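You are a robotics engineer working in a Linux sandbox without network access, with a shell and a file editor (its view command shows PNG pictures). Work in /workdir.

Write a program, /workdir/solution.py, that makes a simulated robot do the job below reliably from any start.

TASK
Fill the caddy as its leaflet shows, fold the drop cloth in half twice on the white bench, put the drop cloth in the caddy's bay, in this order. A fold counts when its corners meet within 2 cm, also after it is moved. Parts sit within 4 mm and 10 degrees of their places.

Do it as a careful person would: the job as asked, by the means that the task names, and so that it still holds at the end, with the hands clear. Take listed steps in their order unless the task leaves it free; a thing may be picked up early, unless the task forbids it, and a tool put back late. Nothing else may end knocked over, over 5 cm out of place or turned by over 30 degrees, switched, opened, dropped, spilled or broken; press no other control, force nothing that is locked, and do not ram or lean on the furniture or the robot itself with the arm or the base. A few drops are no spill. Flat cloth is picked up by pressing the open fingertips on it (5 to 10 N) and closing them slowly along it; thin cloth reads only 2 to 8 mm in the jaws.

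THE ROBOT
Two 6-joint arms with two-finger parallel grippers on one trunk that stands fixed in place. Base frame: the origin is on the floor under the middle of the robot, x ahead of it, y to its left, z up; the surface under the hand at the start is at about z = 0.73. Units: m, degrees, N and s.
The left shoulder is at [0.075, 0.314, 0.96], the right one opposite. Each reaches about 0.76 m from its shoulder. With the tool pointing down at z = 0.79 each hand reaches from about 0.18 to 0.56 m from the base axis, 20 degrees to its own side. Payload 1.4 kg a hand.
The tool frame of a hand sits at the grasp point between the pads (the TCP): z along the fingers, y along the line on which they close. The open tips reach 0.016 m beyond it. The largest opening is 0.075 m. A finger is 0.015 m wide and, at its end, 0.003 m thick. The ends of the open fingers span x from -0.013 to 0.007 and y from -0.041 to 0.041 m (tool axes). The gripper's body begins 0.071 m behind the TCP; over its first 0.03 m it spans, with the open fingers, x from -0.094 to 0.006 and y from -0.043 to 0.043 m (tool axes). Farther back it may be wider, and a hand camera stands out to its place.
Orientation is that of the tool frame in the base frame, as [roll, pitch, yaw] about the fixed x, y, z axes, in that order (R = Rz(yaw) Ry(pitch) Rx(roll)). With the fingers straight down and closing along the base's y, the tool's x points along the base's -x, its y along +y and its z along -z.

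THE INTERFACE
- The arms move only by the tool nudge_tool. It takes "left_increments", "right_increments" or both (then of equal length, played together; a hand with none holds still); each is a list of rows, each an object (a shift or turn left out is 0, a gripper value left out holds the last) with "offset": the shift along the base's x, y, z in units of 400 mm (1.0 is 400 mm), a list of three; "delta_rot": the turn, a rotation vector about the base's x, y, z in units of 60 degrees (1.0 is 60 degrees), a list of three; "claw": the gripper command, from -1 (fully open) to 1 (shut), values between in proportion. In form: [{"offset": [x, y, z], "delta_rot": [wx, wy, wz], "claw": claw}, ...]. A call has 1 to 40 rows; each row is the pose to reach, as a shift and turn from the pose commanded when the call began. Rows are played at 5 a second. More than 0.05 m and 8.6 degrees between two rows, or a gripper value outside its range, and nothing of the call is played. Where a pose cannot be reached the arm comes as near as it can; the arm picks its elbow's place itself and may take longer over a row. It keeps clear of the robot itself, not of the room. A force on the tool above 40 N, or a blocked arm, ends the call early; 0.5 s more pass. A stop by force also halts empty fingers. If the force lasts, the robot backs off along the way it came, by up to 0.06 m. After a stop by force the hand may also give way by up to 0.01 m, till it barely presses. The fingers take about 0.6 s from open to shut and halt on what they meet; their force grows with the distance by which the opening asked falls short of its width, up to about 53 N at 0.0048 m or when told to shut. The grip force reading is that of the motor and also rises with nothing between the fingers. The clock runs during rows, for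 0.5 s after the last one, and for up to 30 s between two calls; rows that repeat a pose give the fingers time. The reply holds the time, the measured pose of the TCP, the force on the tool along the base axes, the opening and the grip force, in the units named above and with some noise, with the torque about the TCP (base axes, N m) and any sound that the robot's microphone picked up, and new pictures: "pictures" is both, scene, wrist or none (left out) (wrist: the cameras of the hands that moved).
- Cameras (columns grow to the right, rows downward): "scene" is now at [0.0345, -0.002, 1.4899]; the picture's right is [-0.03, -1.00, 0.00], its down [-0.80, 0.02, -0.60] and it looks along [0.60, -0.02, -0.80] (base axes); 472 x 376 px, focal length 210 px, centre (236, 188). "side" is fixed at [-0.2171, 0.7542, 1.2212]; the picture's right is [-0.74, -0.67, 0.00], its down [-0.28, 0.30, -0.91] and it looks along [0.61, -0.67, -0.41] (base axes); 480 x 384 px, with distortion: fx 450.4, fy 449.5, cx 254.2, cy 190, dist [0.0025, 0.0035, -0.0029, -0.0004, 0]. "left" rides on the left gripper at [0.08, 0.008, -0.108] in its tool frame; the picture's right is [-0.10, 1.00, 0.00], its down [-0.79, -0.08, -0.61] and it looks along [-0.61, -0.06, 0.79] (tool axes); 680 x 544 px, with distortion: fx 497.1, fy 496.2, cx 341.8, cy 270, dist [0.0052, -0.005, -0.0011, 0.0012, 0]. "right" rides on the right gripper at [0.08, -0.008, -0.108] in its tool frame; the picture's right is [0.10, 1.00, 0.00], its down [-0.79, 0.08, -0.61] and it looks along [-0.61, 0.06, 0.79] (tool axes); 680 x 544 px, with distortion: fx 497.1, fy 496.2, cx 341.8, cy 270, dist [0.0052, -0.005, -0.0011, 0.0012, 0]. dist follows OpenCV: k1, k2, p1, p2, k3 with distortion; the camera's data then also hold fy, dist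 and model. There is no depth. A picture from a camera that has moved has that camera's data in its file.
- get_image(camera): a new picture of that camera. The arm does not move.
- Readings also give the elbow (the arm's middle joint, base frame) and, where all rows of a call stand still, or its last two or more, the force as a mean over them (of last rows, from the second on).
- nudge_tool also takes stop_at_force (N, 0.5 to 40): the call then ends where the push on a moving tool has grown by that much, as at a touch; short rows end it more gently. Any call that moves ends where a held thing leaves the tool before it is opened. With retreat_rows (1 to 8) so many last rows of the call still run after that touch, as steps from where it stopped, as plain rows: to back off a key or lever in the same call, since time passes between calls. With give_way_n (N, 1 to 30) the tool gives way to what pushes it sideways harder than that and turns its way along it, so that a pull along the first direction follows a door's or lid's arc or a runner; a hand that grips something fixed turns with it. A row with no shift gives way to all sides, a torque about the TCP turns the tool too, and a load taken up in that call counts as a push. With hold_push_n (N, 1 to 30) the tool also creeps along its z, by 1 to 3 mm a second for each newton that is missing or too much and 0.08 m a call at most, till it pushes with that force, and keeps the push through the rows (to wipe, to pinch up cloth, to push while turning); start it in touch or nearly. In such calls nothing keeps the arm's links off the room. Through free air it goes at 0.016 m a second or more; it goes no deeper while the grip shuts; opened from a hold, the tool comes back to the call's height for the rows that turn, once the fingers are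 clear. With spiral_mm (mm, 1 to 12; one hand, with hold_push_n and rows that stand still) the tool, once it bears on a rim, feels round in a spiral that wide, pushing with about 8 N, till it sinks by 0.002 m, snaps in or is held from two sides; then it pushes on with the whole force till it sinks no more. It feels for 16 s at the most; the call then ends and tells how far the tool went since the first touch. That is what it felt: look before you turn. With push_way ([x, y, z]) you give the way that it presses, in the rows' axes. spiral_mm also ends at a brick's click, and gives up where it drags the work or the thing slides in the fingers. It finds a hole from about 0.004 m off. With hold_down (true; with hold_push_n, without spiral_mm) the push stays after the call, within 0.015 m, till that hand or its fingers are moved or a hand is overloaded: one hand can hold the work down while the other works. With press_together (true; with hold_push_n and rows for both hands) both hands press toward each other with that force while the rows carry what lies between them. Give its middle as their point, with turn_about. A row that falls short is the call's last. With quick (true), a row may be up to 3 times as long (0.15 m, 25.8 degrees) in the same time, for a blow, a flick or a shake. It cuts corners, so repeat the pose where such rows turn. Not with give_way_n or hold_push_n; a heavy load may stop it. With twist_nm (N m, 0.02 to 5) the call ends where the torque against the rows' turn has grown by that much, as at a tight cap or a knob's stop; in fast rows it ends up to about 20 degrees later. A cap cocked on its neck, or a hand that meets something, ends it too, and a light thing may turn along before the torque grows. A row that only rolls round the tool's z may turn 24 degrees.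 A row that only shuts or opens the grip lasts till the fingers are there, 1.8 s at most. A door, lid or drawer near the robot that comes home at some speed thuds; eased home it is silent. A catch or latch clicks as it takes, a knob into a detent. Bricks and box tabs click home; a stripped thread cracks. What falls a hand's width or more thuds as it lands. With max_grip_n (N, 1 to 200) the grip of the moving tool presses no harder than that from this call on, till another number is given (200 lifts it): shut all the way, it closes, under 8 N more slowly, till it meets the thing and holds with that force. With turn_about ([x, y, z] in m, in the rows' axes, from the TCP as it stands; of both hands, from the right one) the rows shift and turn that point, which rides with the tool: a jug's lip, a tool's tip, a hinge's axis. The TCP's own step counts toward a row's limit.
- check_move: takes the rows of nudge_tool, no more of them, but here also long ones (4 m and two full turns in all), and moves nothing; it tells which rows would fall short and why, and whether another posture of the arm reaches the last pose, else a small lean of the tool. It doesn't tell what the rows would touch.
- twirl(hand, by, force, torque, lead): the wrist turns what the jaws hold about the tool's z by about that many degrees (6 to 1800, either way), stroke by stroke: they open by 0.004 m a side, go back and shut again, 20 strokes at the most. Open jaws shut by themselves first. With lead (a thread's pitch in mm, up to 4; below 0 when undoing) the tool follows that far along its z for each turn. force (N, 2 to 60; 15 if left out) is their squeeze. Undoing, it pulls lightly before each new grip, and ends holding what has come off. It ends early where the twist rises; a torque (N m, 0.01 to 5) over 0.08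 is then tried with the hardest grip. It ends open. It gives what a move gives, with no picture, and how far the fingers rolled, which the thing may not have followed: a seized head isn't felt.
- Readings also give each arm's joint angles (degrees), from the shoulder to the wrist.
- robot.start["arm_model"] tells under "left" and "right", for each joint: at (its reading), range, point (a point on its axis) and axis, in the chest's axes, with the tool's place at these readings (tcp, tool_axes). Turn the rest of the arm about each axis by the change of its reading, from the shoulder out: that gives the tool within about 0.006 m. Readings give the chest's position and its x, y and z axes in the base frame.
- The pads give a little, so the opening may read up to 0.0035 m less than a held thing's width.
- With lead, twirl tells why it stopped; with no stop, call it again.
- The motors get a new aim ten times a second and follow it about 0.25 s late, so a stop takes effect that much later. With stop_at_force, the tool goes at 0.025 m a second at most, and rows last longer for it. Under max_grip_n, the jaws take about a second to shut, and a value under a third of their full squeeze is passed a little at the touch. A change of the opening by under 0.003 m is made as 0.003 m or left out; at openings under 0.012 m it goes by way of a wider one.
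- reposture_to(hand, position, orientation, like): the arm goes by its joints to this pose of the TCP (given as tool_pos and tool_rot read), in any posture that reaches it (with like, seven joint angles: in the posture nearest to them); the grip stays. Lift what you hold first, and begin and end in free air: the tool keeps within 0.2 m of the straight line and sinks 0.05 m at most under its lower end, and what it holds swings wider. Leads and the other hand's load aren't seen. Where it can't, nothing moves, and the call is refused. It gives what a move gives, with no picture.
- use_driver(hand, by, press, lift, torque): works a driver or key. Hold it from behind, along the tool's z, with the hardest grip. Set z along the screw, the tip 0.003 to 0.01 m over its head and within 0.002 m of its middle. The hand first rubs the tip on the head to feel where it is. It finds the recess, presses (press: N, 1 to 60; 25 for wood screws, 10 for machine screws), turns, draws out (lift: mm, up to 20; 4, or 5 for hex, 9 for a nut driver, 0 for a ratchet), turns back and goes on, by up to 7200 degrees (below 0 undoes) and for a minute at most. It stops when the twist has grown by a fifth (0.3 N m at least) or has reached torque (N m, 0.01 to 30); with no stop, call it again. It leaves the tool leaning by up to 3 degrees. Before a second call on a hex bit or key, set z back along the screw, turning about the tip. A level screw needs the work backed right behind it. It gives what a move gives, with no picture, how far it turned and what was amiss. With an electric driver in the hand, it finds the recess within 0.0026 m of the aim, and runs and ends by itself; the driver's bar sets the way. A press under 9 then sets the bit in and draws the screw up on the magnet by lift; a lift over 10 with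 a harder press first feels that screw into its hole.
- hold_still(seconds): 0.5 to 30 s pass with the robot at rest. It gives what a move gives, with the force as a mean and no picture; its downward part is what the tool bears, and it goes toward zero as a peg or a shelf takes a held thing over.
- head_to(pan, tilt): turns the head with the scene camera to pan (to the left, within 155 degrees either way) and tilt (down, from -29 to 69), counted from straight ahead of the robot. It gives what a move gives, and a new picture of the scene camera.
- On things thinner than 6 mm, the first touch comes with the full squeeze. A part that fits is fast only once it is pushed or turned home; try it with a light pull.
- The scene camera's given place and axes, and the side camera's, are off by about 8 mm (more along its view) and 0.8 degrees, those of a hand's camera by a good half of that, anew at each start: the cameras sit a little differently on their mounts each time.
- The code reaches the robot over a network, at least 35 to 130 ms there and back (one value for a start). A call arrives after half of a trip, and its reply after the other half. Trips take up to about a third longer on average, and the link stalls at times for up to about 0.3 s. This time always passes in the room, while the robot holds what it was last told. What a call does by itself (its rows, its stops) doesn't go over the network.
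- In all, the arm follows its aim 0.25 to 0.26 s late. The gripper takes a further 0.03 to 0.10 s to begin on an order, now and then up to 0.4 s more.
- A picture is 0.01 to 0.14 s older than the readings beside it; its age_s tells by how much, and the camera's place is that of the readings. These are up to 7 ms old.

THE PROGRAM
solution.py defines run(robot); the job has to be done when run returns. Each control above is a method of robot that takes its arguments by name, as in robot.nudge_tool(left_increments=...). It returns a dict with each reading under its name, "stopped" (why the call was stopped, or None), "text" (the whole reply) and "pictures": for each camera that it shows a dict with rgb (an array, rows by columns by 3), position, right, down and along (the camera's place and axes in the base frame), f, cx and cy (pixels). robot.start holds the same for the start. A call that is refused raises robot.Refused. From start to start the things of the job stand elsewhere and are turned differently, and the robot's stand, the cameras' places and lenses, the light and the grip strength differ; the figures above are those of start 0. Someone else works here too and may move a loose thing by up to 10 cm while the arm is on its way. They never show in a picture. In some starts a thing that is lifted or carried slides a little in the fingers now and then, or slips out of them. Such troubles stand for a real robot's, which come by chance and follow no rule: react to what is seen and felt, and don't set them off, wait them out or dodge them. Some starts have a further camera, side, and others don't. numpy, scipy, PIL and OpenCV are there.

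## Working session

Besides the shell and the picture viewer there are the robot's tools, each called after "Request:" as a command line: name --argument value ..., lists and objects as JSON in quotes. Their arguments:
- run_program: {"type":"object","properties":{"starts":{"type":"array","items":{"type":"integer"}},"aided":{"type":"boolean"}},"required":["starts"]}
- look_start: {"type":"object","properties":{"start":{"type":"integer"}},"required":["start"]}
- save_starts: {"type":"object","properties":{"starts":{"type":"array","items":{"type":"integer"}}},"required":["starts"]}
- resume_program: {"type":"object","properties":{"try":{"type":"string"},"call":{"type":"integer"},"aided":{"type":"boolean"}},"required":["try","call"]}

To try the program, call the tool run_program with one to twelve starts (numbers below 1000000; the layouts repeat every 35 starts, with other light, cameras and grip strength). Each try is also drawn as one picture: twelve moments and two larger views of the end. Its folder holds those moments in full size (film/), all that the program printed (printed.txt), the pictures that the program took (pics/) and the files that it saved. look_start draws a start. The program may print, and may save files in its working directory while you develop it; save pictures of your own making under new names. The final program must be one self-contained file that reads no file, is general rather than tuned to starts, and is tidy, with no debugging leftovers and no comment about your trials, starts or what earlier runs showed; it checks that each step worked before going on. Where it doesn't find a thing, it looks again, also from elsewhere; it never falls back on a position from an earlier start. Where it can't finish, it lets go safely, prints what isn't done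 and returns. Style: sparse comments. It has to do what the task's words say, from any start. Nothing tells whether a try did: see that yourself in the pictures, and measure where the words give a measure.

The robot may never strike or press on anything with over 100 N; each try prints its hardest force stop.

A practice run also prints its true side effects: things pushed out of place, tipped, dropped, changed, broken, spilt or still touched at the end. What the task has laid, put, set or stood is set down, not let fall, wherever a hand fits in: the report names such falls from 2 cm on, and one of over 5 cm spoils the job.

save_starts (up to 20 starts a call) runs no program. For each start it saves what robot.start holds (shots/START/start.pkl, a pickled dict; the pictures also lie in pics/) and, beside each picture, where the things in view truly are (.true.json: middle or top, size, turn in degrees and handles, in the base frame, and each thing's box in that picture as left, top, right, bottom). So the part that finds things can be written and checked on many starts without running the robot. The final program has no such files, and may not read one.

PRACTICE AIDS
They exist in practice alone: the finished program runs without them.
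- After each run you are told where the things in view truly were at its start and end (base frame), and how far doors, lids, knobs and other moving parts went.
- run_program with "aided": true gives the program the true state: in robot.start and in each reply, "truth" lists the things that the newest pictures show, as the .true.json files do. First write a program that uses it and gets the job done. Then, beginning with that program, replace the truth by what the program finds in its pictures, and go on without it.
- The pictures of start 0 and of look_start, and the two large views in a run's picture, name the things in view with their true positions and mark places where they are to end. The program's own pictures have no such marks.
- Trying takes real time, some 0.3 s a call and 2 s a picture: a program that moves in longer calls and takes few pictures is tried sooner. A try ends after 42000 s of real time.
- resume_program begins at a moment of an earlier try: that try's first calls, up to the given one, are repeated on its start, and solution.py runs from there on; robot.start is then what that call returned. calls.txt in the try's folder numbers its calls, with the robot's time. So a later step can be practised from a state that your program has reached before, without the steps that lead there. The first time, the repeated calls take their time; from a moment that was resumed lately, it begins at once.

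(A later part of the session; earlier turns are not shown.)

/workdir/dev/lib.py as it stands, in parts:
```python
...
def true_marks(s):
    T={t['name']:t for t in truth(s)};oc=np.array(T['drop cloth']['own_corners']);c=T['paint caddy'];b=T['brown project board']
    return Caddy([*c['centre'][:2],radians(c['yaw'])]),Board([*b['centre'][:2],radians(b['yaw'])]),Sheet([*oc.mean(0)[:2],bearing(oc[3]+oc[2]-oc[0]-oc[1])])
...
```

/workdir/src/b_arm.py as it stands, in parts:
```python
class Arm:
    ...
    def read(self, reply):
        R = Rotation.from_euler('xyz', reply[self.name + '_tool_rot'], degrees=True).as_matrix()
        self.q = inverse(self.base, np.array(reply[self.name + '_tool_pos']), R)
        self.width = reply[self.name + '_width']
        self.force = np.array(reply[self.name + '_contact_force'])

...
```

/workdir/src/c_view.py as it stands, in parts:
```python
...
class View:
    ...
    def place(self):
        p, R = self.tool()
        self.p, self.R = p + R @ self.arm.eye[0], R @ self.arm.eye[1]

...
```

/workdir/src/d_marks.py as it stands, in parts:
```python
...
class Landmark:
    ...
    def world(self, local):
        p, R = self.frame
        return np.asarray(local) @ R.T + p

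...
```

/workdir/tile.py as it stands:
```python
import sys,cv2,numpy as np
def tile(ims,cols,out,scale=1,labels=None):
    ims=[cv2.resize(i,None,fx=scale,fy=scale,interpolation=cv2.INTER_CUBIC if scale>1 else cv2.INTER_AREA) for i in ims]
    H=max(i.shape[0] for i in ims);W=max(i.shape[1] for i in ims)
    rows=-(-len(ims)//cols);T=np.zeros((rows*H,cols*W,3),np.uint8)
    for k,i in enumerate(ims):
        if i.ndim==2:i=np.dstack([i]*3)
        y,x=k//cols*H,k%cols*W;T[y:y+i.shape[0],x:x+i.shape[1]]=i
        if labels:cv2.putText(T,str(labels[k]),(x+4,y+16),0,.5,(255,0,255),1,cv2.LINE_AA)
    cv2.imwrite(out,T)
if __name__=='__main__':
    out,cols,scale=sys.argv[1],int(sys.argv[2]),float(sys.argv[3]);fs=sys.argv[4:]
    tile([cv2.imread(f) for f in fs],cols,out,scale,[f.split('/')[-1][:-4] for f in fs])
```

```bash
cd /workdir && cat dev/rec.py dev/x7.py dev/lib.py dev/fake.py dev/dry.py dev/grid.py dev/hang.py mk.sh
```

```text
# ---- development harness (not part of the final program)
import os, pickle, time, traceback
np.set_printoptions(precision=4, suppress=True, linewidth=170)
START = int(os.getcwd().split('start')[-1]) if 'start' in os.getcwd() else -1
_LOG = None
def log(*a):
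    global _LOG
    if _LOG is None: _LOG = open('log.txt', 'w') if START >= 0 else __import__('sys').stdout
    print(*a, file=_LOG, flush=True)
class Recorder:
    def __init__(s, robot):
        s._r = robot; s.start = robot.start; s.Refused = robot.Refused; s.n = 0
        s.f = open('calls.pkl', 'wb'); s._dump('start', {}, robot.start); s.truth = {}; s._truth(robot.start)
    def _truth(s, r):
        t = r.get('truth') or []
        if isinstance(t, dict): t = t.get('things', [])
        if t: s.fresh = t
        for x in t: s.truth[x['name']] = x
    def _dump(s, name, k, r):
        r = dict(r)
        if r.get('pictures'): r['pictures'] = {c: {**p, 'rgb': cv2.imencode('.png', np.asarray(p['rgb']), [cv2.IMWRITE_PNG_COMPRESSION, 1])[1]} for c, p in r['pictures'].items()}
        pickle.dump((name, k, r), s.f); s.f.flush()
    def __getattr__(s, name):
        def call(**k):
            r = getattr(s._r, name)(**k); s.n += 1; s._dump(name, k, r); s._truth(r); return r
        return call
def state_of(w):
    return dict(arms=[{k: v for k, v in a.__dict__.items()} for a in w.arms], marks=[m.place for m in (w.world.caddy, w.world.board, w.world.sheet)],
                parts={k: (p.foot, p.axis) for k, p in w.world.parts.items()}, done=w.world.done)
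def dump_state(w, name='state'):
    pickle.dump(state_of(w), open(f'{name}.pkl', 'wb')); log('state', name, 'after call', w.robot.n)
def load_state(cls, robot, path):
    d = pickle.load(open(path, 'rb')); w = cls.__new__(cls); w.robot = robot; w.reply = robot.start; w.sightings = []
    w.left, w.right = w.arms = Arm.__new__(Arm), Arm.__new__(Arm)
    for a, s in zip(w.arms, d['arms']): a.__dict__.update(s)
    w.world = World(*(k(p) for k, p in zip((Caddy, Board, Sheet), d['marks'])))
    w.world.parts = {k: Part(k, *v) for k, v in d['parts'].items()}; w.world.done = d['done']
    return w
def corners_now(w, cams=('scene', 'side')):
    for c in cams:
        try: w.robot.get_image(camera=c)
        except Exception: pass
    t = w.robot.truth.get('drop cloth', {}); return np.array(t.get('own_corners', np.zeros((4, 3)))), t.get('top_z'), t.get('lies_open')
def note(w, tag, *arms):
    for a in arms or w.arms:
        p, R = a.pose(); log(w.robot.n, tag, a.name, 'p', p, 'pitch %.1f' % np.degrees(np.arccos(-R[2, 2])), 'F', a.force, 'w %.4f g %.1f' % (a.width, w.reply[a.name + '_grip_force']), 'stop', w.reply['stopped'])
STIFF = np.array([80, 80, 80, 10, 10, 10.])
def push_aim(a, F):
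    p, R, o, ax = forward(a.base, a.q + a.offsets); tau = np.cross(ax, p + R[:, 2] * .014 - o) @ F
    return a.q + a.lag[:, 0] + tau / STIFF + a.lag[:, 1] * np.clip(tau / STIFF / a.lag[:, 1], -1, 1)
def fresh_state(cls, robot):
    w = load_state(cls, robot, f'/workdir/states/s{START}.pkl')
    for a in w.arms:
        a.read(robot.start); a.forget_aim(); a.opening = OPEN; a.lag[:, 1] = radians([0.25, 1.1, 0.8, 0.6, 0.7, 0.7])
    return w
if 'Fake' not in globals(): Fake = int
def setup(robot):
    w = fresh_state(Worker, Recorder(robot)); oc = np.array(w.robot.truth['drop cloth']['own_corners'])
    true = Sheet([*oc.mean(0)[:2], bearing(oc[3] + oc[2] - oc[0] - oc[1])]); sh = Sheet(w.world.sheet.place)
    w.mine = lambda p: sh.world(true.local(np.array(p)))
    for c in PAINTS:
        t = w.robot.truth.get(c + ' paint pot')
        if t: w.world.parts[c] = Part(c, w.mine(t['centre']) - [0, 0, .022])
    return w
def show(w, tag, cams=('scene',)):
    c, top, op = corners_now(w, cams); log('   CLOTH', tag, w.robot.n, 't %.0f' % w.reply['time'], c.round(3).tolist(), top, op); return w.mine(c)
def plan(w, *a, **k):
    t = time.time(); poses, lack = fit_attitudes(w.world, *a, **k)
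    log('   GAPS %.3f %.1fs' % (lack, time.time() - t), [[np.degrees(attitude_of(R[i])).round().astype(int).tolist() for i in sorted({0, len(R) // 2, len(R) - 1})] for p, R in poses.values()]); return poses
class Nip:
    "edge: point on the cloth's edge; inward: unit vector into the cloth"
    def __init__(s, a, edge, inward, kind, inside, size, lean=15, turn_ahead=0):
        s.a, s.kind, s.inward = a, kind, inward; s.point = edge + inside * inward
        if kind == 'along': s.opening, s.shift, s.tilt, h = size, 0 * inward, 0, bearing(inward)
        else: s.opening = inside + size; s.shift = inward * s.opening / 2; s.tilt = radians(2); h = bearing(inward) + pi / 2
        s.mid = s.point - s.shift; radial = bearing(edge - a.base) - turn_ahead
        s.heading = h if kind == 'along' and abs(wrap(h - radial)) < 1.9 else radial + wrap(2 * (h - radial)) / 2
        s.roll = np.sign(inward @ level(s.heading + pi / 2)) * s.tilt; s.wish = attitude(s.heading, radians(lean))
def pinch(w, nips, force=6, rows=6, push_back=None):
    arms = [n.a for n in nips]
    poses = plan(w, {n.a: n.mid + np.outer([0, 1], n.shift) for n in nips}, {n.a: [n.wish] * 2 for n in nips}, [4, .5, .5], .04, {n.a: n.roll for n in nips})
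    for n in nips: n.pose = tip_pose(n.mid, attitude_of(poses[n.a][1][1]))
    at = lambda dz, out=0: {n.a: n.a.raised(n.pose[0] - out * n.inward, n.pose[1], n.pose[0][2] + dz) for n in nips}
    w.travel(at(.04), openings={n.a: n.opening for n in nips})
    if push_back:
        n, inside, far = push_back; a = n.a; p, R = n.pose; p = p + inside * n.inward
        w.reach({a: (p + .012 * UP, R)}, tries=1); w.reach({a: (p + .003 * UP, R)}, speed=.25, tries=1); q0 = a.aim; g = push_aim(a, -3 * UP); dq = a.joints(a.pose()[0] + far * n.inward, R) - a.q
        w.send({a: list(np.linspace(a.aim, g, 4)[1:]) + list(g + np.outer([.25, .5, .75, 1, 1], dq))}); note(w, 'pushed', a)
        w.send({a: list(np.linspace(a.aim, q0 + dq, 3))}); w.move({a: a.line([(a.pose()[0] + .012 * UP, R)])}, .4); show(w, 'pushed')
    w.reach(at(.012), tries=1); w.reach(at(.003), .0015, speed=.25, pictures='wrist'); note(w, 'over', *arms)
    log('   goal', [n.pose[0] for n in nips], [round(n.opening, 4) for n in nips])
    q0 = {a: a.aim for a in arms}; goal = {a: push_aim(a, -force * UP) for a in arms}
    w.send({a: list(np.linspace(a.aim, goal[a], 5)[1:]) for a in arms}); note(w, 'pressed', *arms)
    dq = {}
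    for n in nips:
        p, R = n.a.pose(); dq[n.a] = n.a.joints(p + n.shift, R) - n.a.q
    t = np.arange(1, rows + 1) / rows
    ok = w.send({a: list(goal[a] + np.outer(t, dq[a])) for a in arms}, {n.a: n.opening * (1 - t) for n in nips}); note(w, 'closed', *arms)
    if rows == 7:
        show(w, 'test', ('scene', arms[0].name)); w.send({a: list(goal[a] + np.outer(1 - t, dq[a])) for a in arms}, {n.a: n.opening * t for n in nips}); w.send({a: list(np.linspace(a.aim, q0[a], 3)) for a in arms})
        w.move({a: a.line([at(.03)[a]]) for a in arms}, .5, pictures='wrist'); return show(w, 'undone')
    if ok: w.send({a: list(np.linspace(a.aim, q0[a] + dq[a], 3)) for a in arms}, pictures='wrist')
    else: w.grip({a: 0 for a in arms}, 2, pictures='wrist')
    note(w, 'eased', *arms)
def tip_now(a): p, R = a.pose(); return p + R @ [.001, 0, .0145]
def drape(w, arms, hang, goal, way, spin, back=25, slack=.003, brush=.06, speed=.5, floor=BENCH, high=0):
    "lift what is held till it hangs, turn it by spin, and lay it moving along way so that the hands' middle ends over goal"
    tips = np.array([tip_now(a) for a in arms]); mid = tips.mean(0); arms_off = (tips - mid) * [1, 1, 0]
    if len(arms) > 1: arms_off -= unit(arms_off) * slack / 2
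    begin = goal - way * (hang + brush - .01); top = max(floor + hang + .015, high)
    keys = [(mid, mid[2], 0), (mid, BENCH + .3 * hang, 0), (mid, BENCH + .65 * hang, 0), (mid, BENCH + hang + .01, 0)]
    keys += [(mid + t * (begin - mid), top, t) for t in (.33, .66, 1)]
    keys += [(begin + way * brush, floor + hang - .02, 1)]
    keys += [(begin + way * brush + t * way * (hang - .01), floor + (hang - .02) * (1 - t) + .009 * t, 1) for t in (.25, .5, .75, 1)]
    way_of = {a: np.array([at_height(c, z) + about(UP, spin * t) @ off for c, z, t in keys]) for a, off in zip(arms, arms_off)}
    wishes = {}
    for a in arms:
        now = attitude_of(a.pose()[1]); rows = []
        for k, (c, z, t) in enumerate(keys):
            lean = (about(UP, spin * t) @ [*now[1:], 0])[:2] - radians(back) * way[:2] * np.clip((k - 6) / 5, 0, 1)
            rows.append([now[0] + spin * t, *lean])
        wishes[a] = np.array(rows)
    weights = np.full((len(keys), 3), .3); weights[:, 0] = .8; weights[0] = 10; weights[-1] = 1.5, .7, .7
    poses = plan(w, way_of, wishes, weights, 0.); first = 1
    for last in (4, 7, 9, 12):
        w.move({a: a.line(list(zip(p[first:last], R[first:last]))) for a, (p, R) in poses.items()}, speed, pictures='both' if last != 9 else 'scene'); note(w, 'arc %d' % last, *arms); first = last
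        show(w, 'arc', ('side',) if last != 12 else ('scene',))
    w.grip({a: .024 for a in arms}, 2)
    out = {a: (a.pose()[0] - .025 * a.pose()[1][:, 2] + .012 * way, a.pose()[1]) for a in arms}
    w.move({a: a.line([a.raised(*pose, pose[0][2] + dz) for dz in (.001, .05)]) for a, pose in out.items()}, .4, pictures='wrist')
def free_middle(w):
    b = w.world.board.world([[x, y, 0] for x in (-.075, .075) for y in (-.145, .145)]); c = w.world.caddy.world([[x, y, 0] for x in (-.105, .105) for y in (-.188, .188)])
    return np.array([max(.395, w.world.sheet.place[0] - .085), np.clip(0, c[:, 1].max() + .185, b[:, 1].min() - .185), BENCH])
def fold1(w, strip, size=.05, theta=45):
    sh = w.world.sheet; hx, hy = Sheet.HALF; ex, ey = sh.frame[1].T[:2]; w.park(*w.arms)
    C = free_middle(w); m = w.mirror = -1 if C[1] > 0 else 1; way = level(m * radians(theta)); spin = m * radians(theta) - sh.place[2]
    nips = [Nip(a, sh.world([-(strip + .004) / 2, a.side * hy, .001]), -a.side * ey, 'along', .016, size, 15, -a.side * .3) for a in w.arms]
    pinch(w, nips); show(w, 'pinched'); pleat = size / 2
    drape(w, w.arms, hx - pleat, C + way * (.1 - pleat), way, spin, 25)
    c = show(w, 'FOLD1', ('side', 'scene')); log('   FOLD1 errors', strip, [np.round([(p - q) @ way, (p - q) @ np.cross(UP, way), p[2] - q[2]], 3) for p, q in ((c[0], c[3]), (c[1], c[2]))])
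    if isinstance(w.robot, Fake): c = np.array([C - .1 * way + s * hy * np.cross(UP, way) for s in (1, -1, -1, 1)]) + .003 * UP
    if max(norm(c[0] - c[3]), norm(c[1] - c[2])) > .045: raise Trouble('fold 1 too bad')
    return c
def frame(w, c):
    side = unit((c[3] - c[2]) * [1, 1, 0]); way = np.cross(side, UP)
    return at_height((c[2] + c[3]) / 2, BENCH + .001), side, way, (c[0] + c[1] - c[2] - c[3]) @ way / 2, *((w.left, w.right) if way[1] > 0 else (w.right, w.left))
def tests(w, c, plans):
    mid, side, way, strip, at_crest, a = frame(w, c); w.park(at_crest)
    for where, inside, force, size, angle in plans:
        n = Nip(a, mid + where * side + inside * way + .001 * UP, about(UP, radians(angle)) @ way, 'along', 0, size, 10)
        log('TEST', where, inside, force, size, angle); pinch(w, [n], force, 7)
def fold2(w, c, inside, push, away=1):
    mid, side, way, strip, at_crest, at_open = frame(w, c); spin = w.mirror * radians(72) - bearing(way)
    nips = [Nip(at_crest, mid + (.196 + strip / 2) * way + .002 * UP, -way, 'along', .018, .05, 25, -at_crest.side), Nip(at_open, mid, way, 'along', inside, .05, 25, -at_open.side * .3)]
    pinch(w, nips, push_back=push and (nips[1], strip + .015 - inside, push)); show(w, 'pinched')
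    C = free_middle(w); way2 = level(w.mirror * radians(-18)) * away
    drape(w, [at_crest, at_open], .122, C + way2 * .048, way2, spin, 25, brush=.05)
    c = show(w, 'FOLD2', ('side', 'scene')); inward = level(w.mirror * radians(72)); log('   FOLD2 spread %.3f' % max(norm(p - q) for p in c for q in c), ((c - c.mean(0)) @ np.c_[way2, inward] * 1000).round().tolist())
    w.park(w.left)
    if isinstance(w.robot, Fake): c = np.array([C - .073 * way2 - .1 * inward] * 4)
    return c, way2, inward
def carry(w, c, along, inward, kind, inside):
    if max(norm(p - q) for p in c for q in c) > .07: raise Trouble('fold 2 too bad')
    a = w.right; corner = at_height(c.mean(0), BENCH + .002); cad = w.world.caddy; diagonal = .145 * along + .195 * inward
    edge, u, hang = {'short': (corner + .04 * along, inward, .215), 'mid': (corner + .073 * along, inward, .2), 'stack': (corner, unit(diagonal), .245), 'centre': (corner + diagonal, -unit(diagonal), .245),
                     'crest2': (corner + .145 * along + .1 * inward, -along, .17), 'crest1': (corner + .073 * along + .195 * inward, -inward, .2)}[kind]; hang -= inside
    w.travel({a: w.viewpoint(a, corner + .07 * along + .09 * inward, .28, 0, 0, lowest=.82)}, pictures='wrist'); show(w, 'packet')
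    bay = cad.world([0, .055, 0]); best = []
    for way in np.outer([1, -1], cad.frame[1][:, 1]):
        for s in (1, -1):
            h0, h1 = bearing(-u) + s * pi / 2, bearing(way) + s * pi / 2; r0, r1 = bearing(edge - a.base), bearing(bay - a.base)
            best.append((max(abs(wrap(h0 - r0)), abs(wrap(h1 - r1))), way, r0 + wrap(h0 - r0), r1 + wrap(h1 - r1)))
    _, way, h0, h1 = min(best, key=lambda b: b[0])
    n = Nip(a, edge, u, 'edge', inside, .016, 0, bearing(edge - a.base) - h0); pinch(w, [n], 9); show(w, 'pinched')
    drape(w, [a], hang, bay + way * (hang - inside) / 2, way, h1 - h0, 15, brush=.02, floor=BENCH + .008, high=BENCH + hang + .055)
    c = show(w, 'BAY', ('side', 'scene')); log('   BAY spread %.3f' % max(norm(p - q) for p in c for q in c), kind, inside, cad.local(c).round(3).tolist())
    w.travel({a: w.viewpoint(a, bay, .3, 0, 0, lowest=.88)}, pictures='wrist'); show(w, 'end')
PLANS = {1: (0, [(.07, .015, 12, .05, 0), (-.07, .015, 22, .05, 0), (0, .002, 8, .05, 0), (0, .012, 8, .06, 35)]),
         2: (0, [(.07, .03, 20, .07, 0), (-.07, .015, 2, .05, 0), (0, .008, 8, .06, -20)]),
         3: (.010, (.005, 0), ('stack', .055)), 6: (.012, (.006, 0), ('centre', .045)), 9: (.015, (.007, 0), ('crest2', .05)),
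         12: (.002, (.006, .014), ('short', .05)), 13: (.004, (.008, .02), ('mid', .055)), 16: (.002, (.008, .02), ('crest1', .05)), 5: (.008, (.003, 0), ('short', .04))}
def run(robot):
    w = setup(robot); t0 = time.time(); w.robot.head_to(pan=0, tilt=60); P = PLANS[START]
    try:
        c = fold1(w, P[0])
        if len(P) == 2: tests(w, c, P[1])
        else: carry(w, *fold2(w, c, *P[1]), *P[2])
    except Exception: log(traceback.format_exc()); print('ERR')
    log('real %.0f' % (time.time() - t0))
import sys,glob,pickle,json,os,time
sys.path[:0]=['/workdir']
from tile import tile
for _f in sorted(glob.glob('/workdir/src/*.py')): exec(compile(open(_f).read(),_f,'exec'))
np.set_printoptions(precision=4,suppress=True,linewidth=170)
def bgr(a): return np.ascontiguousarray(np.clip(a,0,255).astype(np.uint8)[...,::-1])
def shot(s): return pickle.load(open(f'/workdir/shots/{s}/start.pkl','rb'))
def truth(s): return json.load(open(f'/workdir/shots/{s%35}/pics/000_scene.true.json'))['things']
def dots(v,uv,col=(255,0,255),r=1,k=1):
    for u in np.reshape(uv,(-1,2)):
        if np.abs(u).max()<5000: cv2.circle(v,(int(((u[0]+.5)*k-.5)*16),int(((u[1]+.5)*k-.5)*16)),int(16*r),col,-1,cv2.LINE_AA,4)
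def rect(view,o,ex,ey,nx,ny):
    i,j=np.meshgrid(np.arange(nx),np.arange(ny))
    v,s=view.sample(view.project(np.asarray(o)+i[...,None]*np.asarray(ex)+j[...,None]*np.asarray(ey)));return v,s
def calls(run,pics=True):
    d=glob.glob(f'/workdir/runs/{run}')[0];out=[]
    with open(d+'/calls.pkl','rb') as f:
        while True:
            try:out.append(pickle.load(f))
            except (EOFError,pickle.UnpicklingError):break
    return out
def decode(r):
    r=dict(r)
    if r.get('pictures'):r['pictures']={c:{**p,'rgb':cv2.imdecode(p['rgb'],1)} for c,p in r['pictures'].items()}
    return r
class EndOfLog(BaseException):pass
class Replay:
    class Refused(Exception):pass
    def __init__(s,run):s.c=calls(run);s.start=decode(s.c[0][2]);s.n=0;s.truth={};s._truth(s.start)
    def _truth(s,r):
        t=r.get('truth') or []
        if isinstance(t,dict):t=t.get('things',[])
        if t:s.fresh=t
        for x in t:s.truth[x['name']]=x
    def __getattr__(s,name):
        if name.startswith('_'):raise AttributeError(name)
        def call(**k):
            s.n+=1
            if s.n>=len(s.c) or s.c[s.n][0]!=name:raise EndOfLog(f'{s.n} wanted {name}')
            s._truth(s.c[s.n][2]);return decode(s.c[s.n][2])
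        return call
def log(*a):print(*a)
def true_marks(s):
    T={t['name']:t for t in truth(s)};oc=np.array(T['drop cloth']['own_corners']);c=T['paint caddy'];b=T['brown project board']
    return Caddy([*c['centre'][:2],radians(c['yaw'])]),Board([*b['centre'][:2],radians(b['yaw'])]),Sheet([*oc.mean(0)[:2],bearing(oc[3]+oc[2]-oc[0]-oc[1])])
def gauge(world,s):
    "p,R taking true coordinates to the program's"
    A=np.array([m.frame[0] for m in true_marks(s)[:2]]);B=np.array([world.caddy.frame[0],world.board.frame[0]])
    R=about(UP,bearing(B[1]-B[0])-bearing(A[1]-A[0]));return B[1]-R@A[1],R
def surveyed(run):
    w=Worker(Replay(run));w.world=w.overview();views=w.survey();return w,views
# ideal robot for dry runs of a driver: exec after lib.py
class Fake:
    class Refused(Exception): pass
    def __init__(s, start):
        s.start = shot(start); s.r = {k: v for k, v in s.start.items()}; s.t = 0; s.n = 0
        s.pose = {h: (np.array(s.r[h + '_tool_pos']), Rotation.from_euler('xyz', s.r[h + '_tool_rot'], degrees=True).as_matrix()) for h in ('left', 'right')}
        s.truth = {t['name']: t for t in truth(start)}; s.fresh = truth(start)
    def nudge_tool(s, **k):
        for h in ('left', 'right'):
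            rows = k.get(h + '_increments')
            if rows:
                p, R = s.pose[h]; r = rows[-1]; s.pose[h] = p, R = p + .4 * np.array(r['offset']), turn(np.array(r['delta_rot']) * pi / 3) @ R
                s.r[h + '_tool_pos'] = p; s.r[h + '_tool_rot'] = Rotation.from_matrix(R).as_euler('xyz', degrees=True); s.r[h + '_width'] = max(.003, (1 - r['claw']) / 2 * OPEN); n = len(rows)
        s.t += n * .2 + .6; s.n += 1
        return {**s.r, 'time': s.t, 'stopped': None, 'text': ''}
    def __getattr__(s, name):
        if name.startswith('_'): raise AttributeError(name)
        return lambda **k: {**s.r, 'time': s.t, 'stopped': None, 'text': ''}
exec(open('/workdir/dev/lib.py').read()); exec(open('/workdir/dev/fake.py').read()); exec(open('/workdir/dev/rec.py').read()); exec(open('/workdir/dev/%s.py'%sys.argv[1]).read())
Recorder=lambda r:r
lines=[]
def log(*a): lines.append(' '.join(map(str,a)))
for START in [int(x) for x in sys.argv[2:]] or PLANS:
    lines.clear(); f=Fake(START); run(f); print(START,'time %.0f'%f.t,'calls',f.n); print('\n'.join(l[-400:].strip().replace('GAPS','').replace(', ',',') for l in lines if 'Trace' in l or 'GAPS' in l or 'nip' in l))
# grid.py runprefix cam tag1,tag2.. starts... : one row per start+cam; pictures at the calls whose log line has the tag
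exec(open('/workdir/dev/lib.py').read())
import re
pre,cams,tags=sys.argv[1],sys.argv[2].split(','),sys.argv[3].split(',');W=int(os.environ.get('W',320));crop=[int(x) for x in os.environ.get('CROP','90,0,590,330').split(',')]
rows=[]
for s in sys.argv[4:]:
    C=calls(f'{pre}_start{s}');L=open(f'/workdir/runs/{pre}_start{s}/log.txt').read().split('\n')
    for cam in cams:
        row=[]
        for tag in tags:
            tag,*rest=tag.split(':');off=int(rest[0]) if rest else 0;k=int(rest[1]) if len(rest)>1 else 0
            ns=sorted({int(l.split()[0]) for l in L if re.match(r'\d+ '+tag,l)}|{int(l.split()[2]) for l in L if l.strip().startswith('CLOTH '+tag+' ')})
            im=np.zeros((10,10,3),np.uint8)
            if len(ns)>k:
                j=min(ns[k]+off,len(C)-1)
                while j>0 and cam not in (C[j][2].get('pictures') or {}): j-=1
                im=cv2.imdecode(C[j][2]['pictures'][cam]['rgb'],1)[...,::-1][crop[1]:crop[3],crop[0]:crop[2]]
                im=np.clip(im*(170/np.percentile(im,75)),0,255).astype(np.uint8)
            im=cv2.resize(im,(W,W*(crop[3]-crop[1])//(crop[2]-crop[0])),interpolation=cv2.INTER_AREA).copy();cv2.putText(im,f'{s}{cam[0]} {tag}',(3,14),0,.45,(0,0,255),1);row.append(im)
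        rows.append(np.hstack(row))
cv2.imwrite(os.environ.get('O','/tmp/s.png'),np.vstack(rows))
import sys,re,numpy as np
for r in sys.argv[1:]:
    L=open(f'/workdir/runs/{r}/log.txt').read().split('\n'); print('==',r)
    tips=[]
    for l in L:
        m=re.match(r'\d+ arc (\d+) (\w+) p \[([^\]]*)\]',l)
        if m: tips.append(np.array(m[3].split(),float)); k=m[1]
        if 'CLOTH arc' in l:
            c=np.array(eval(l[l.index('[['):l.index(']]')+2]))
            if k in('7','9') and len(tips)==2:
                mid=np.mean(tips,0); e=(tips[0]-tips[1])*[1,1,0]; d=np.linalg.norm(e); e/=d; n=np.array([e[1],-e[0],0])
                print(k,'tcp z',[int(1000*t[2]-730) for t in tips],'dist %d'%(1000*d),' (fwd,side,z):',' '.join(str(tuple(int(v) for v in np.round(1000*np.array([(p-mid)@n,(p-mid)@e,p[2]-.73])))).replace(' ','') for p in c))
            tips=[]
        if 'errors' in l or 'spread' in l and 'FOLD2' in l: print(l.replace('array','')[:120])
#!/bin/bash
# mk.sh driver : src + dev harness + experiment driver -> solution.py
cat /workdir/src/*.py /workdir/dev/rec.py /workdir/dev/$1.py > /workdir/solution.py && python -m py_compile /workdir/solution.py
```

View /workdir/start0/pics/000_scene.png

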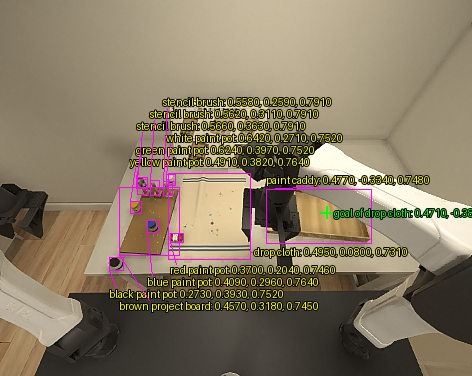

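```bash
cd /workdir && python dev/hang.py 010_start* 2>/dev/null | head -5; for r in runs/011_*; do python dev/hang.py $(basename $r); done; ls runs/011_start3; cat runs/011_start3/log.txt | cut -c1-200 | head -90
```

```text
== 011_start1
7 tcp z [203, 206] dist 265  (fwd,side,z): (5,139,1) (-5,-157,11) (-10,-167,34) (8,125,1)
9 tcp z [133, 134] dist 261  (fwd,side,z): (-111,143,1) (-108,-154,1) (-68,-168,3) (-101,127,1)
   FOLD1 errors 0 [([-0.004,  0.016,  0.   ]), ([-0.026,  0.015, -0.002])]
== 011_start13
7 tcp z [206, 205] dist 262  (fwd,side,z): (16,152,14) (9,-142,2) (11,-143,2) (20,148,12)
9 tcp z [133, 132] dist 259  (fwd,side,z): (-79,148,1) (-97,-144,4) (-86,-148,1) (-78,148,1)
   FOLD1 errors 0.004 [([-0.006,  0.001,  0.001]), ([-0.004,  0.001,  0.002])]
7 tcp z [146, 160] dist 172  (fwd,side,z): (-206,-150,2) (53,-8,4) (53,-5,2) (-208,-146,1)
9 tcp z [92, 82] dist 194  (fwd,side,z): (-123,-152,2) (126,6,4) (127,9,2) (-125,-148,1)
   FOLD2 spread 0.297 [[131.0, -70.0], [-131.0, 66.0], [-132.0, 69.0], [132.0, -66.0]]
== 011_start16
7 tcp z [204, 205] dist 263  (fwd,side,z): (-42,148,2) (-33,-148,12) (-32,-149,12) (-9,144,2)
9 tcp z [133, 133] dist 262  (fwd,side,z): (-131,144,-6) (-121,-148,4) (-119,-149,2) (-112,148,-2)
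   FOLD1 errors 0.002 [([-0.009, -0.004,  0.001]), ([-0.001, -0.   ,  0.002])]
7 tcp z [150, 151] dist 161  (fwd,side,z): (-25,-5,2) (239,-132,4) (239,-131,2) (-23,4,1)
9 tcp z [88, 88] dist 169  (fwd,side,z): (-93,9,2) (142,-167,4) (142,-166,2) (-89,17,1)
   FOLD2 spread 0.295 [[-132.0, 63.0], [131.0, -68.0], [131.0, -66.0], [-130.0, 71.0]]
== 011_start2
7 tcp z [203, 205] dist 263  (fwd,side,z): (-9,144,1) (-11,-153,11) (-10,-152,11) (10,142,3)
9 tcp z [134, 134] dist 262  (fwd,side,z): (-115,146,2) (-107,-151,4) (-100,-149,1) (-102,147,1)
   FOLD1 errors 0 [([-0.006,  0.001,  0.002]), ([-0.008,  0.001,  0.001])]
== 011_start3
7 tcp z [206, 205] dist 266  (fwd,side,z): (-20,137,21) (46,-147,37) (57,-156,6) (45,138,1)
9 tcp z [134, 136] dist 267  (fwd,side,z): (-93,134,-8) (-52,-148,1) (-40,-147,1) (-57,136,-5)
   FOLD1 errors 0.01 [([-0.037,  0.   ,  0.002]), ([-0.005,  0.002,  0.001])]
7 tcp z [155, 156] dist 166  (fwd,side,z): (-3,-141,41) (37,-96,16) (42,-114,8) (20,-93,8)
9 tcp z [86, 92] dist 168  (fwd,side,z): (-67,-141,4) (-45,-102,1) (-38,-112,1) (-62,-94,1)
   FOLD2 spread 0.043 [[8.0, -13.0], [2.0, 25.0], [-7.0, 1.0], [-3.0, -13.0]]
== 011_start5
7 tcp z [203, 205] dist 262  (fwd,side,z): (-37,146,7) (-9,-149,5) (-7,-151,4) (-28,144,6)
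9 tcp z [135, 128] dist 265  (fwd,side,z): (-127,146,3) (-120,-150,3) (-114,-151,2) (-116,146,1)
   FOLD1 errors 0.008 [([-0.008,  0.   ,  0.001]), ([-0.004, -0.001,  0.002])]
7 tcp z [155, 156] dist 184  (fwd,side,z): (-113,-20,3) (-13,72,3) (-11,99,2) (-149,-23,1)
9 tcp z [91, 90] dist 192  (fwd,side,z): (-33,-30,3) (68,70,4) (65,95,1) (-69,-35,1)
   FOLD2 spread 0.187 [[43.0, -50.0], [-69.0, 31.0], [-52.0, 76.0], [78.0, -58.0]]
== 011_start6
7 tcp z [207, 207] dist 260  (fwd,side,z): (-3,146,3) (-7,-152,12) (-5,-150,13) (8,143,5)
9 tcp z [133, 135] dist 263  (fwd,side,z): (-99,136,-30) (-102,-152,3) (-88,-151,1) (-89,136,-28)
   FOLD1 errors 0.012 [([-0.005,  0.004,  0.002]), ([-0.017,  0.004,  0.001])]
7 tcp z [156, 151] dist 164  (fwd,side,z): (-1,-82,5) (10,-103,23) (11,-73,2) (8,-70,1)
9 tcp z [96, 90] dist 164  (fwd,side,z): (-99,-81,1) (-50,-98,1) (-71,-75,1) (-73,-70,1)
   FOLD2 spread 0.042 [[-8.0, -1.0], [23.0, -16.0], [-3.0, 6.0], [-11.0, 10.0]]
== 011_start9
7 tcp z [203, 203] dist 266  (fwd,side,z): (1,145,18) (37,-145,29) (59,-151,1) (49,145,-2)
9 tcp z [135, 135] dist 266  (fwd,side,z): (-81,143,-14) (-68,-145,1) (-39,-148,1) (-44,135,-22)
   FOLD1 errors 0.015 [([-0.033,  0.   ,  0.003]), ([-0.037,  0.   ,  0.005])]
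7 tcp z [159, 159] dist 180  (fwd,side,z): (-39,-112,22) (61,-71,42) (18,-83,10) (0,-84,7)
9 tcp z [103, 101] dist 174  (fwd,side,z): (-92,-113,3) (0,-69,4) (-86,-105,7) (-102,-71,1)
   FOLD2 spread 0.094 [[-16.0, -32.0], [45.0, 39.0], [-7.0, -18.0], [-22.0, 11.0]]
calls.pkl
calls.txt
film
film.png
log.txt
pics
printed.txt
solution.py
   GAPS 0.000 0.1s [[[-91, 0, -15], [-91, 0, -15]], [[89, 0, 15], [89, 0, 15]]]
7 over left p [0.4829 0.1189 0.7495] pitch 15.1 F [ 1.4 -0.2  4.1] w 0.0499 g 0.1 stop None
7 over right p [ 0.4786 -0.1505  0.7493] pitch 15.0 F [ 4.9  0.3 -1. ] w 0.0499 g 0.0 stop None
   goal [array([0.4823, 0.1189, 0.7467]), array([ 0.4799, -0.1491,  0.7467])] [0.05, 0.05]
8 pressed left p [0.4821 0.1192 0.7488] pitch 15.0 F [-1.   0.1  8.6] w 0.0499 g 0.1 stop None
8 pressed right p [ 0.4739 -0.1533  0.7449] pitch 14.7 F [-3.2 -1.   7.2] w 0.0499 g 0.1 stop None
9 closed left p [0.4797 0.1203 0.7484] pitch 14.9 F [-3.2  0.9  9.8] w 0.0021 g 52.9 stop None
9 closed right p [ 0.4751 -0.153   0.7448] pitch 14.7 F [ 0.5 -0.9  8. ] w 0.0021 g 58.2 stop None
10 eased left p [0.4801 0.119  0.7495] pitch 14.9 F [-1.8  0.8  5.1] w 0.0021 g 53.3 stop None
10 eased right p [ 0.4754 -0.1519  0.747 ] pitch 14.7 F [ 2.   0.5 -1.1] w 0.0021 g 57.6 stop None
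   CLOTH pinched 11 t 22 [[0.319, 0.128, 0.732], [0.319, -0.17, 0.731], [0.676, -0.169, 0.731], [0.675, 0.129, 0.731]] 0.747 0.91
   GAPS 0.001 2.4s [[[-90, 0, -15], [-45, 11, -11], [-44, -7, -28]], [[89, -1, 15], [125, -4, 0], [132, -6, 9]]]
12 arc 4 left p [0.4822 0.1196 0.9229] pitch 15.4 F [-6.9  2.  -2.9] w 0.0021 g 53.0 stop None
12 arc 4 right p [ 0.4732 -0.1503  0.9245] pitch 12.9 F [ 0.6 -1.  -2.3] w 0.0021 g 57.7 stop None
   CLOTH arc 13 t 27 [[0.469, 0.128, 0.739], [0.464, -0.168, 0.743], [0.541, -0.171, 0.731], [0.548, 0.125, 0.731]] 0.923 0.21
14 arc 7 left p [ 0.2032 -0.0443  0.9366] pitch 15.5 F [-2.7  5.8 -1.6] w 0.0021 g 52.3 stop None
14 arc 7 right p [ 0.3909 -0.2328  0.9354] pitch 4.0 F [5.9 0.6 1. ] w 0.0021 g 57.8 stop None
   CLOTH arc 15 t 32 [[0.186, -0.056, 0.751], [0.433, -0.21, 0.767], [0.448, -0.209, 0.736], [0.232, -0.009, 0.731]] 0.937 0.18
16 arc 9 left p [0.2769 0.028  0.8644] pitch 18.1 F [-0.3 -1.6  1.7] w 0.0021 g 53.3 stop None
16 arc 9 right p [ 0.4642 -0.1631  0.8663] pitch 12.1 F [-7.8 -3.6 -1.2] w 0.0021 g 57.8 stop None
   CLOTH arc 17 t 35 [[0.21, -0.037, 0.722], [0.437, -0.21, 0.731], [0.445, -0.201, 0.731], [0.235, -0.01, 0.725]] 0.867 0.26
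18 arc 12 left p [0.3678 0.1173 0.7544] pitch 29.3 F [-4.6  0.4  1.5] w 0.0021 g 52.9 stop None
18 arc 12 right p [ 0.5505 -0.0782  0.7556] pitch 10.2 F [-6.8 -2.8  1.6] w 0.0021 g 58.1 stop None
   CLOTH arc 19 t 38 [[0.239, -0.004, 0.733], [0.447, -0.205, 0.738], [0.452, -0.204, 0.734], [0.265, 0.022, 0.731]] 0.759 0.46
   CLOTH FOLD1 23 t 42 [[0.239, -0.004, 0.733], [0.445, -0.205, 0.735], [0.45, -0.203, 0.734], [0.265, 0.022, 0.731]] 0.759 0.47
   FOLD1 errors 0.01 [array([-0.037,  0.   ,  0.002]), array([-0.005,  0.002,  0.001])]
   GAPS 0.000 0.5s [[[39, 15, 12], [39, 15, 12]], [[39, 31, 25], [39, 31, 25]]]
28 over left p [0.4804 0.0182 0.7521] pitch 19.7 F [ 5.6 -5.2 -1.5] w 0.0502 g 0.4 stop None
28 over right p [ 0.355  -0.0818  0.7535] pitch 41.1 F [-2.9 -1.8  0.9] w 0.0499 g 0.0 stop None
   goal [array([0.4779, 0.0189, 0.7488]), array([ 0.3477, -0.0862,  0.7463])] [0.05, 0.05]
29 pressed left p [0.4786 0.0183 0.7499] pitch 19.5 F [-5.   3.7  8.3] w 0.0502 g 0.1 stop None
29 pressed right p [ 0.3461 -0.0868  0.7449] pitch 38.3 F [0.7 1.4 6.5] w 0.0499 g 0.0 stop None
30 closed left p [0.4816 0.0154 0.7501] pitch 19.3 F [-4.9  2.1  8.3] w 0.0013 g 58.2 stop None
30 closed right p [ 0.3464 -0.0877  0.7448] pitch 38.4 F [0.5 0.6 6.5] w 0.0031 g 58.2 stop None
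31 eased left p [0.4812 0.0186 0.7537] pitch 19.7 F [-3.5  3.2 -2.1] w 0.0013 g 58.2 stop None
31 eased right p [ 0.3502 -0.0861  0.7471] pitch 39.1 F [-1.5 -0.8  1.4] w 0.0031 g 57.6 stop None
   CLOTH pinched 32 t 58 [[0.247, -0.046, 0.732], [0.439, -0.193, 0.751], [0.433, -0.198, 0.731], [0.265, 0.001, 0.731]] 0.757 0.43
   GAPS 0.002 5.3s [[[40, 13, 12], [67, 3, 14], [76, -3, 8]], [[39, 33, 25], [74, 16, 40], [72, -9, 45]]]
33 arc 4 left p [0.4803 0.0185 0.872 ] pitch 17.3 F [-0.5  0.1 -2.9] w 0.0013 g 58.1 stop None
33 arc 4 right p [ 0.349  -0.085   0.8779] pitch 45.3 F [ 0.7 -0.7 -3.7] w 0.0031 g 58.2 stop None
   CLOTH arc 34 t 66 [[0.289, -0.106, 0.771], [0.358, -0.116, 0.737], [0.358, -0.136, 0.731], [0.331, -0.104, 0.737]] 0.878 0.14
35 arc 7 left p [0.3208 0.0747 0.8856] pitch 13.6 F [ 5.  -3.4 -0.2] w 0.0013 g 57.9 stop None
35 arc 7 right p [ 0.2693 -0.0839  0.8865] pitch 44.1 F [3.2 2.3 0.1] w 0.0031 g 57.4 stop None
   CLOTH arc 36 t 69 [[0.249, -0.138, 0.771], [0.301, -0.107, 0.746], [0.3, -0.126, 0.738], [0.285, -0.099, 0.738]] 0.888 0.09
37 arc 9 left p [0.3897 0.0513 0.8166] pitch 17.7 F [-7.3  4.3 -0.2] w 0.0013 g 58.2 stop None
37 arc 9 right p [ 0.3432 -0.1103  0.8224] pitch 43.4 F [-4.7  0.6  0. ] w 0.0031 g 58.0 stop None
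   CLOTH arc 38 t 71 [[0.263, -0.146, 0.734], [0.295, -0.115, 0.731], [0.299, -0.127, 0.731], [0.281, -0.103, 0.731]] 0.825 0.2
39 arc 12 left p [0.4759 0.0224 0.7568] pitch 8.2 F [-4.9  1.6  1.4] w 0.0013 g 57.9 stop None
39 arc 12 right p [ 0.4276 -0.1343  0.7566] pitch 46.4 F [-5.7  0.8  2.5] w 0.0031 g 57.9 stop None
   CLOTH arc 40 t 74 [[0.311, -0.158, 0.75], [0.314, -0.119, 0.731], [0.298, -0.14, 0.731], [0.297, -0.152, 0.731]] 0.759 0.26
   CLOTH FOLD2 44 t 78 [[0.308, -0.156, 0.75], [0.314, -0.118, 0.731], [0.298, -0.139, 0.731], [0.297, -0.153, 0.731]] 0.759 0.27
   FOLD2 spread 0.043 [[8.0, -13.0], [2.0, 25.0], [-7.0, 1.0], [-3.0, -13.0]]
   CLOTH packet 47 t 87 [[0.308, -0.156, 0.75], [0.314, -0.118, 0.731], [0.298, -0.139, 0.731], [0.297, -0.153, 0.731]] 0.759 0.27
   GAPS 0.000 0.2s [[[-55, 2, 0], [-55, 2, 0]]]
50 over right p [ 0.3135 -0.1241  0.7499] pitch 2.3 F [-3.9 -0.7  1.7] w 0.0707 g 0.0 stop None
   goal [array([ 0.3127, -0.1241,  0.7466])] [0.071]
51 pressed right p [ 0.3126 -0.1273  0.7437] pitch 2.5 F [2.1 1.4 7.6] w 0.0707 g 0.3 stop None
52 closed right p [ 0.3301 -0.1161  0.7452] pitch 1.4 F [-2.3 -3.5  8.8] w 0.0034 g 51.6 stop None
53 eased right p [ 0.343  -0.1101  0.7504] pitch 2.2 F [-3.3 -1.   1. ] w 0.0034 g 51.9 stop None
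   CLOTH pinched 54 t 98 [[0.36, -0.131, 0.779], [0.322, -0.125, 0.731], [0.342, -0.109, 0.738], [0.352, -0.122, 0.742]] 0.779 0.25
   GAPS 0.000 0.1s [[[-55, 2, 0], [82, -1, 2], [82, -16, 4]]]
55 arc 4 right p [ 0.3419 -0.1119  0.9446] pitch 2.1 F [ 1.3 -0.2 -2.5] w 0.0034 g 51.8 stop None
   CLOTH arc 56 t 102 [[0.36, -0.131, 0.972], [0.288, -0.191, 0.731], [0.342, -0.109, 0.93], [0.351, -0.122, 0.934]] 0.972 0.14
57 arc 7 right p [ 0.2878 -0.2913  0.9908] pitch 2.2 F [2.5 2.9 1.4] w 0.0034 g 51.8 stop None
   CLOTH arc 58 t 111 [[0.296, -0.278, 1.019], [0.365, -0.18, 0.763], [0.295, -0.302, 0.978], [0.297, -0.286, 0.982]] 1.019 0.13
59 arc 9 right p [ 0.3601 -0.2986  0.8814] pitch 6.8 F [-5.   0.4  0. ] w 0.0034 g 51.5 stop None
   CLOTH arc 60 t 113 [[0.37, -0.287, 0.91], [0.326, -0.157, 0.731], [0.365, -0.31, 0.869], [0.368, -0.294, 0.873]] 0.91 0.2
61 arc 12 right p [ 0.4967 -0.3187  0.765 ] pitch 15.5 F [-9.1  0.   1.2] w 0.0034 g 51.8 stop None
   CLOTH arc 62 t 116 [[0.51, -0.308, 0.792], [0.315, -0.175, 0.733], [0.499, -0.33, 0.751], [0.502, -0.314, 0.755]] 0.792 0.31
   CLOTH BAY 66 t 121 [[0.545, -0.308, 0.765], [0.316, -0.175, 0.733], [0.508, -0.337, 0.739], [0.53, -0.315, 0.737]] 0.787 0.33
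   BAY spread 0.267 stack 0.055 [[0.024, -0.059, 0.035], [0.125, 0.186, 0.003], [-0.01, -0.026, 0.009], [0.015, -0.045, 0.007]]
   CLOTH end 68 t 125 [[0.545, -0.308, 0.765], [0.316, -0.175, 0.733], [0.508, -0.337, 0.739], [0.53, -0.315, 0.737]] 0.787 0.33
real 1129
```

```bash
cd /workdir && python - <<'EOF'
exec(open('/workdir/dev/lib.py').read())
for s in range(20):
    c,b,sh=true_marks(s)
    B=b.world([[x,y,0] for x in(-.075,.075) for y in(-.145,.145)]);C=c.world([[x,y,0] for x in(-.105,.105) for y in(-.188,.188)])
    print(s,'sheet',sh.place.round(3),'board edge y %.3f'%B[:,1].min(),'caddy edge y %.3f at x %.2f'%(C[:,1].max(),C[C[:,1].argmax(),0]),'yaw %.0f'%np.degrees(c.place[2]),'bay',c.world([0,.055,0])[:2].round(3),'holes',c.world([0,-.133,0])[:2].round(3))
EOF
```

```text
0 sheet [0.495 0.079 0.001] board edge y 0.233 caddy edge y -0.136 at x 0.39 yaw 174 bay [ 0.471 -0.389] holes [ 0.491 -0.202]
1 sheet [ 0.394 -0.021  0.   ] board edge y 0.170 caddy edge y -0.272 at x 0.56 yaw -81 bay [ 0.442 -0.396] holes [ 0.257 -0.426]
2 sheet [ 0.444  0.029 -0.   ] board edge y 0.198 caddy edge y -0.197 at x 0.68 yaw -73 bay [ 0.585 -0.336] holes [ 0.405 -0.391]
3 sheet [ 0.494 -0.021  0.   ] board edge y 0.144 caddy edge y -0.193 at x 0.31 yaw 82 bay [ 0.429 -0.315] holes [ 0.615 -0.342]
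4 sheet [ 0.406  0.026 -0.021] board edge y 0.205 caddy edge y -0.145 at x 0.41 yaw -153 bay [ 0.423 -0.409] holes [ 0.338 -0.241]
5 sheet [ 0.444  0.13  -0.   ] board edge y 0.293 caddy edge y -0.136 at x 0.45 yaw 167 bay [ 0.497 -0.397] holes [ 0.539 -0.213]
6 sheet [ 0.494 -0.021  0.   ] board edge y 0.175 caddy edge y -0.269 at x 0.62 yaw -179 bay [ 0.517 -0.514] holes [ 0.514 -0.326]
7 sheet [ 0.431  0.045 -0.044] board edge y 0.186 caddy edge y -0.198 at x 0.24 yaw -94 bay [ 0.474 -0.32 ] holes [ 0.286 -0.307]
8 sheet [0.444 0.048 0.067] board edge y 0.189 caddy edge y -0.155 at x 0.26 yaw -94 bay [ 0.492 -0.277] holes [ 0.304 -0.264]
9 sheet [ 0.462 -0.003 -0.001] board edge y 0.175 caddy edge y -0.177 at x 0.67 yaw -86 bay [ 0.545 -0.291] holes [ 0.357 -0.304]
10 sheet [ 0.456  0.038 -0.045] board edge y 0.198 caddy edge y -0.136 at x 0.60 yaw -87 bay [ 0.477 -0.248] holes [ 0.289 -0.258]
11 sheet [ 0.444  0.029 -0.   ] board edge y 0.197 caddy edge y -0.196 at x 0.60 yaw -78 bay [ 0.491 -0.327] holes [ 0.307 -0.366]
12 sheet [ 0.444  0.029 -0.   ] board edge y 0.201 caddy edge y -0.221 at x 0.28 yaw -95 bay [ 0.518 -0.347] holes [ 0.331 -0.33 ]
13 sheet [ 0.444  0.13  -0.   ] board edge y 0.295 caddy edge y -0.084 at x 0.54 yaw -172 bay [ 0.475 -0.339] holes [ 0.448 -0.153]
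14 sheet [ 0.494 -0.021  0.   ] board edge y 0.175 caddy edge y -0.242 at x 0.33 yaw -96 bay [ 0.557 -0.372] holes [ 0.37  -0.352]
15 sheet [ 0.444  0.029 -0.   ] board edge y 0.199 caddy edge y -0.197 at x 0.45 yaw 14 bay [ 0.385 -0.352] holes [ 0.43  -0.534]
16 sheet [ 0.444 -0.021  0.   ] board edge y 0.149 caddy edge y -0.254 at x 0.32 yaw 79 bay [ 0.429 -0.383] holes [ 0.614 -0.418]
17 sheet [0.494 0.08  0.   ] board edge y 0.247 caddy edge y -0.110 at x 0.49 yaw -153 bay [ 0.51  -0.374] holes [ 0.425 -0.206]
18 sheet [ 0.494  0.029 -0.   ] board edge y 0.225 caddy edge y -0.224 at x 0.47 yaw 172 bay [ 0.542 -0.479] holes [ 0.569 -0.293]
19 sheet [0.46  0.029 0.019] board edge y 0.225 caddy edge y -0.208 at x 0.48 yaw 162 bay [ 0.503 -0.471] holes [ 0.561 -0.293]
```

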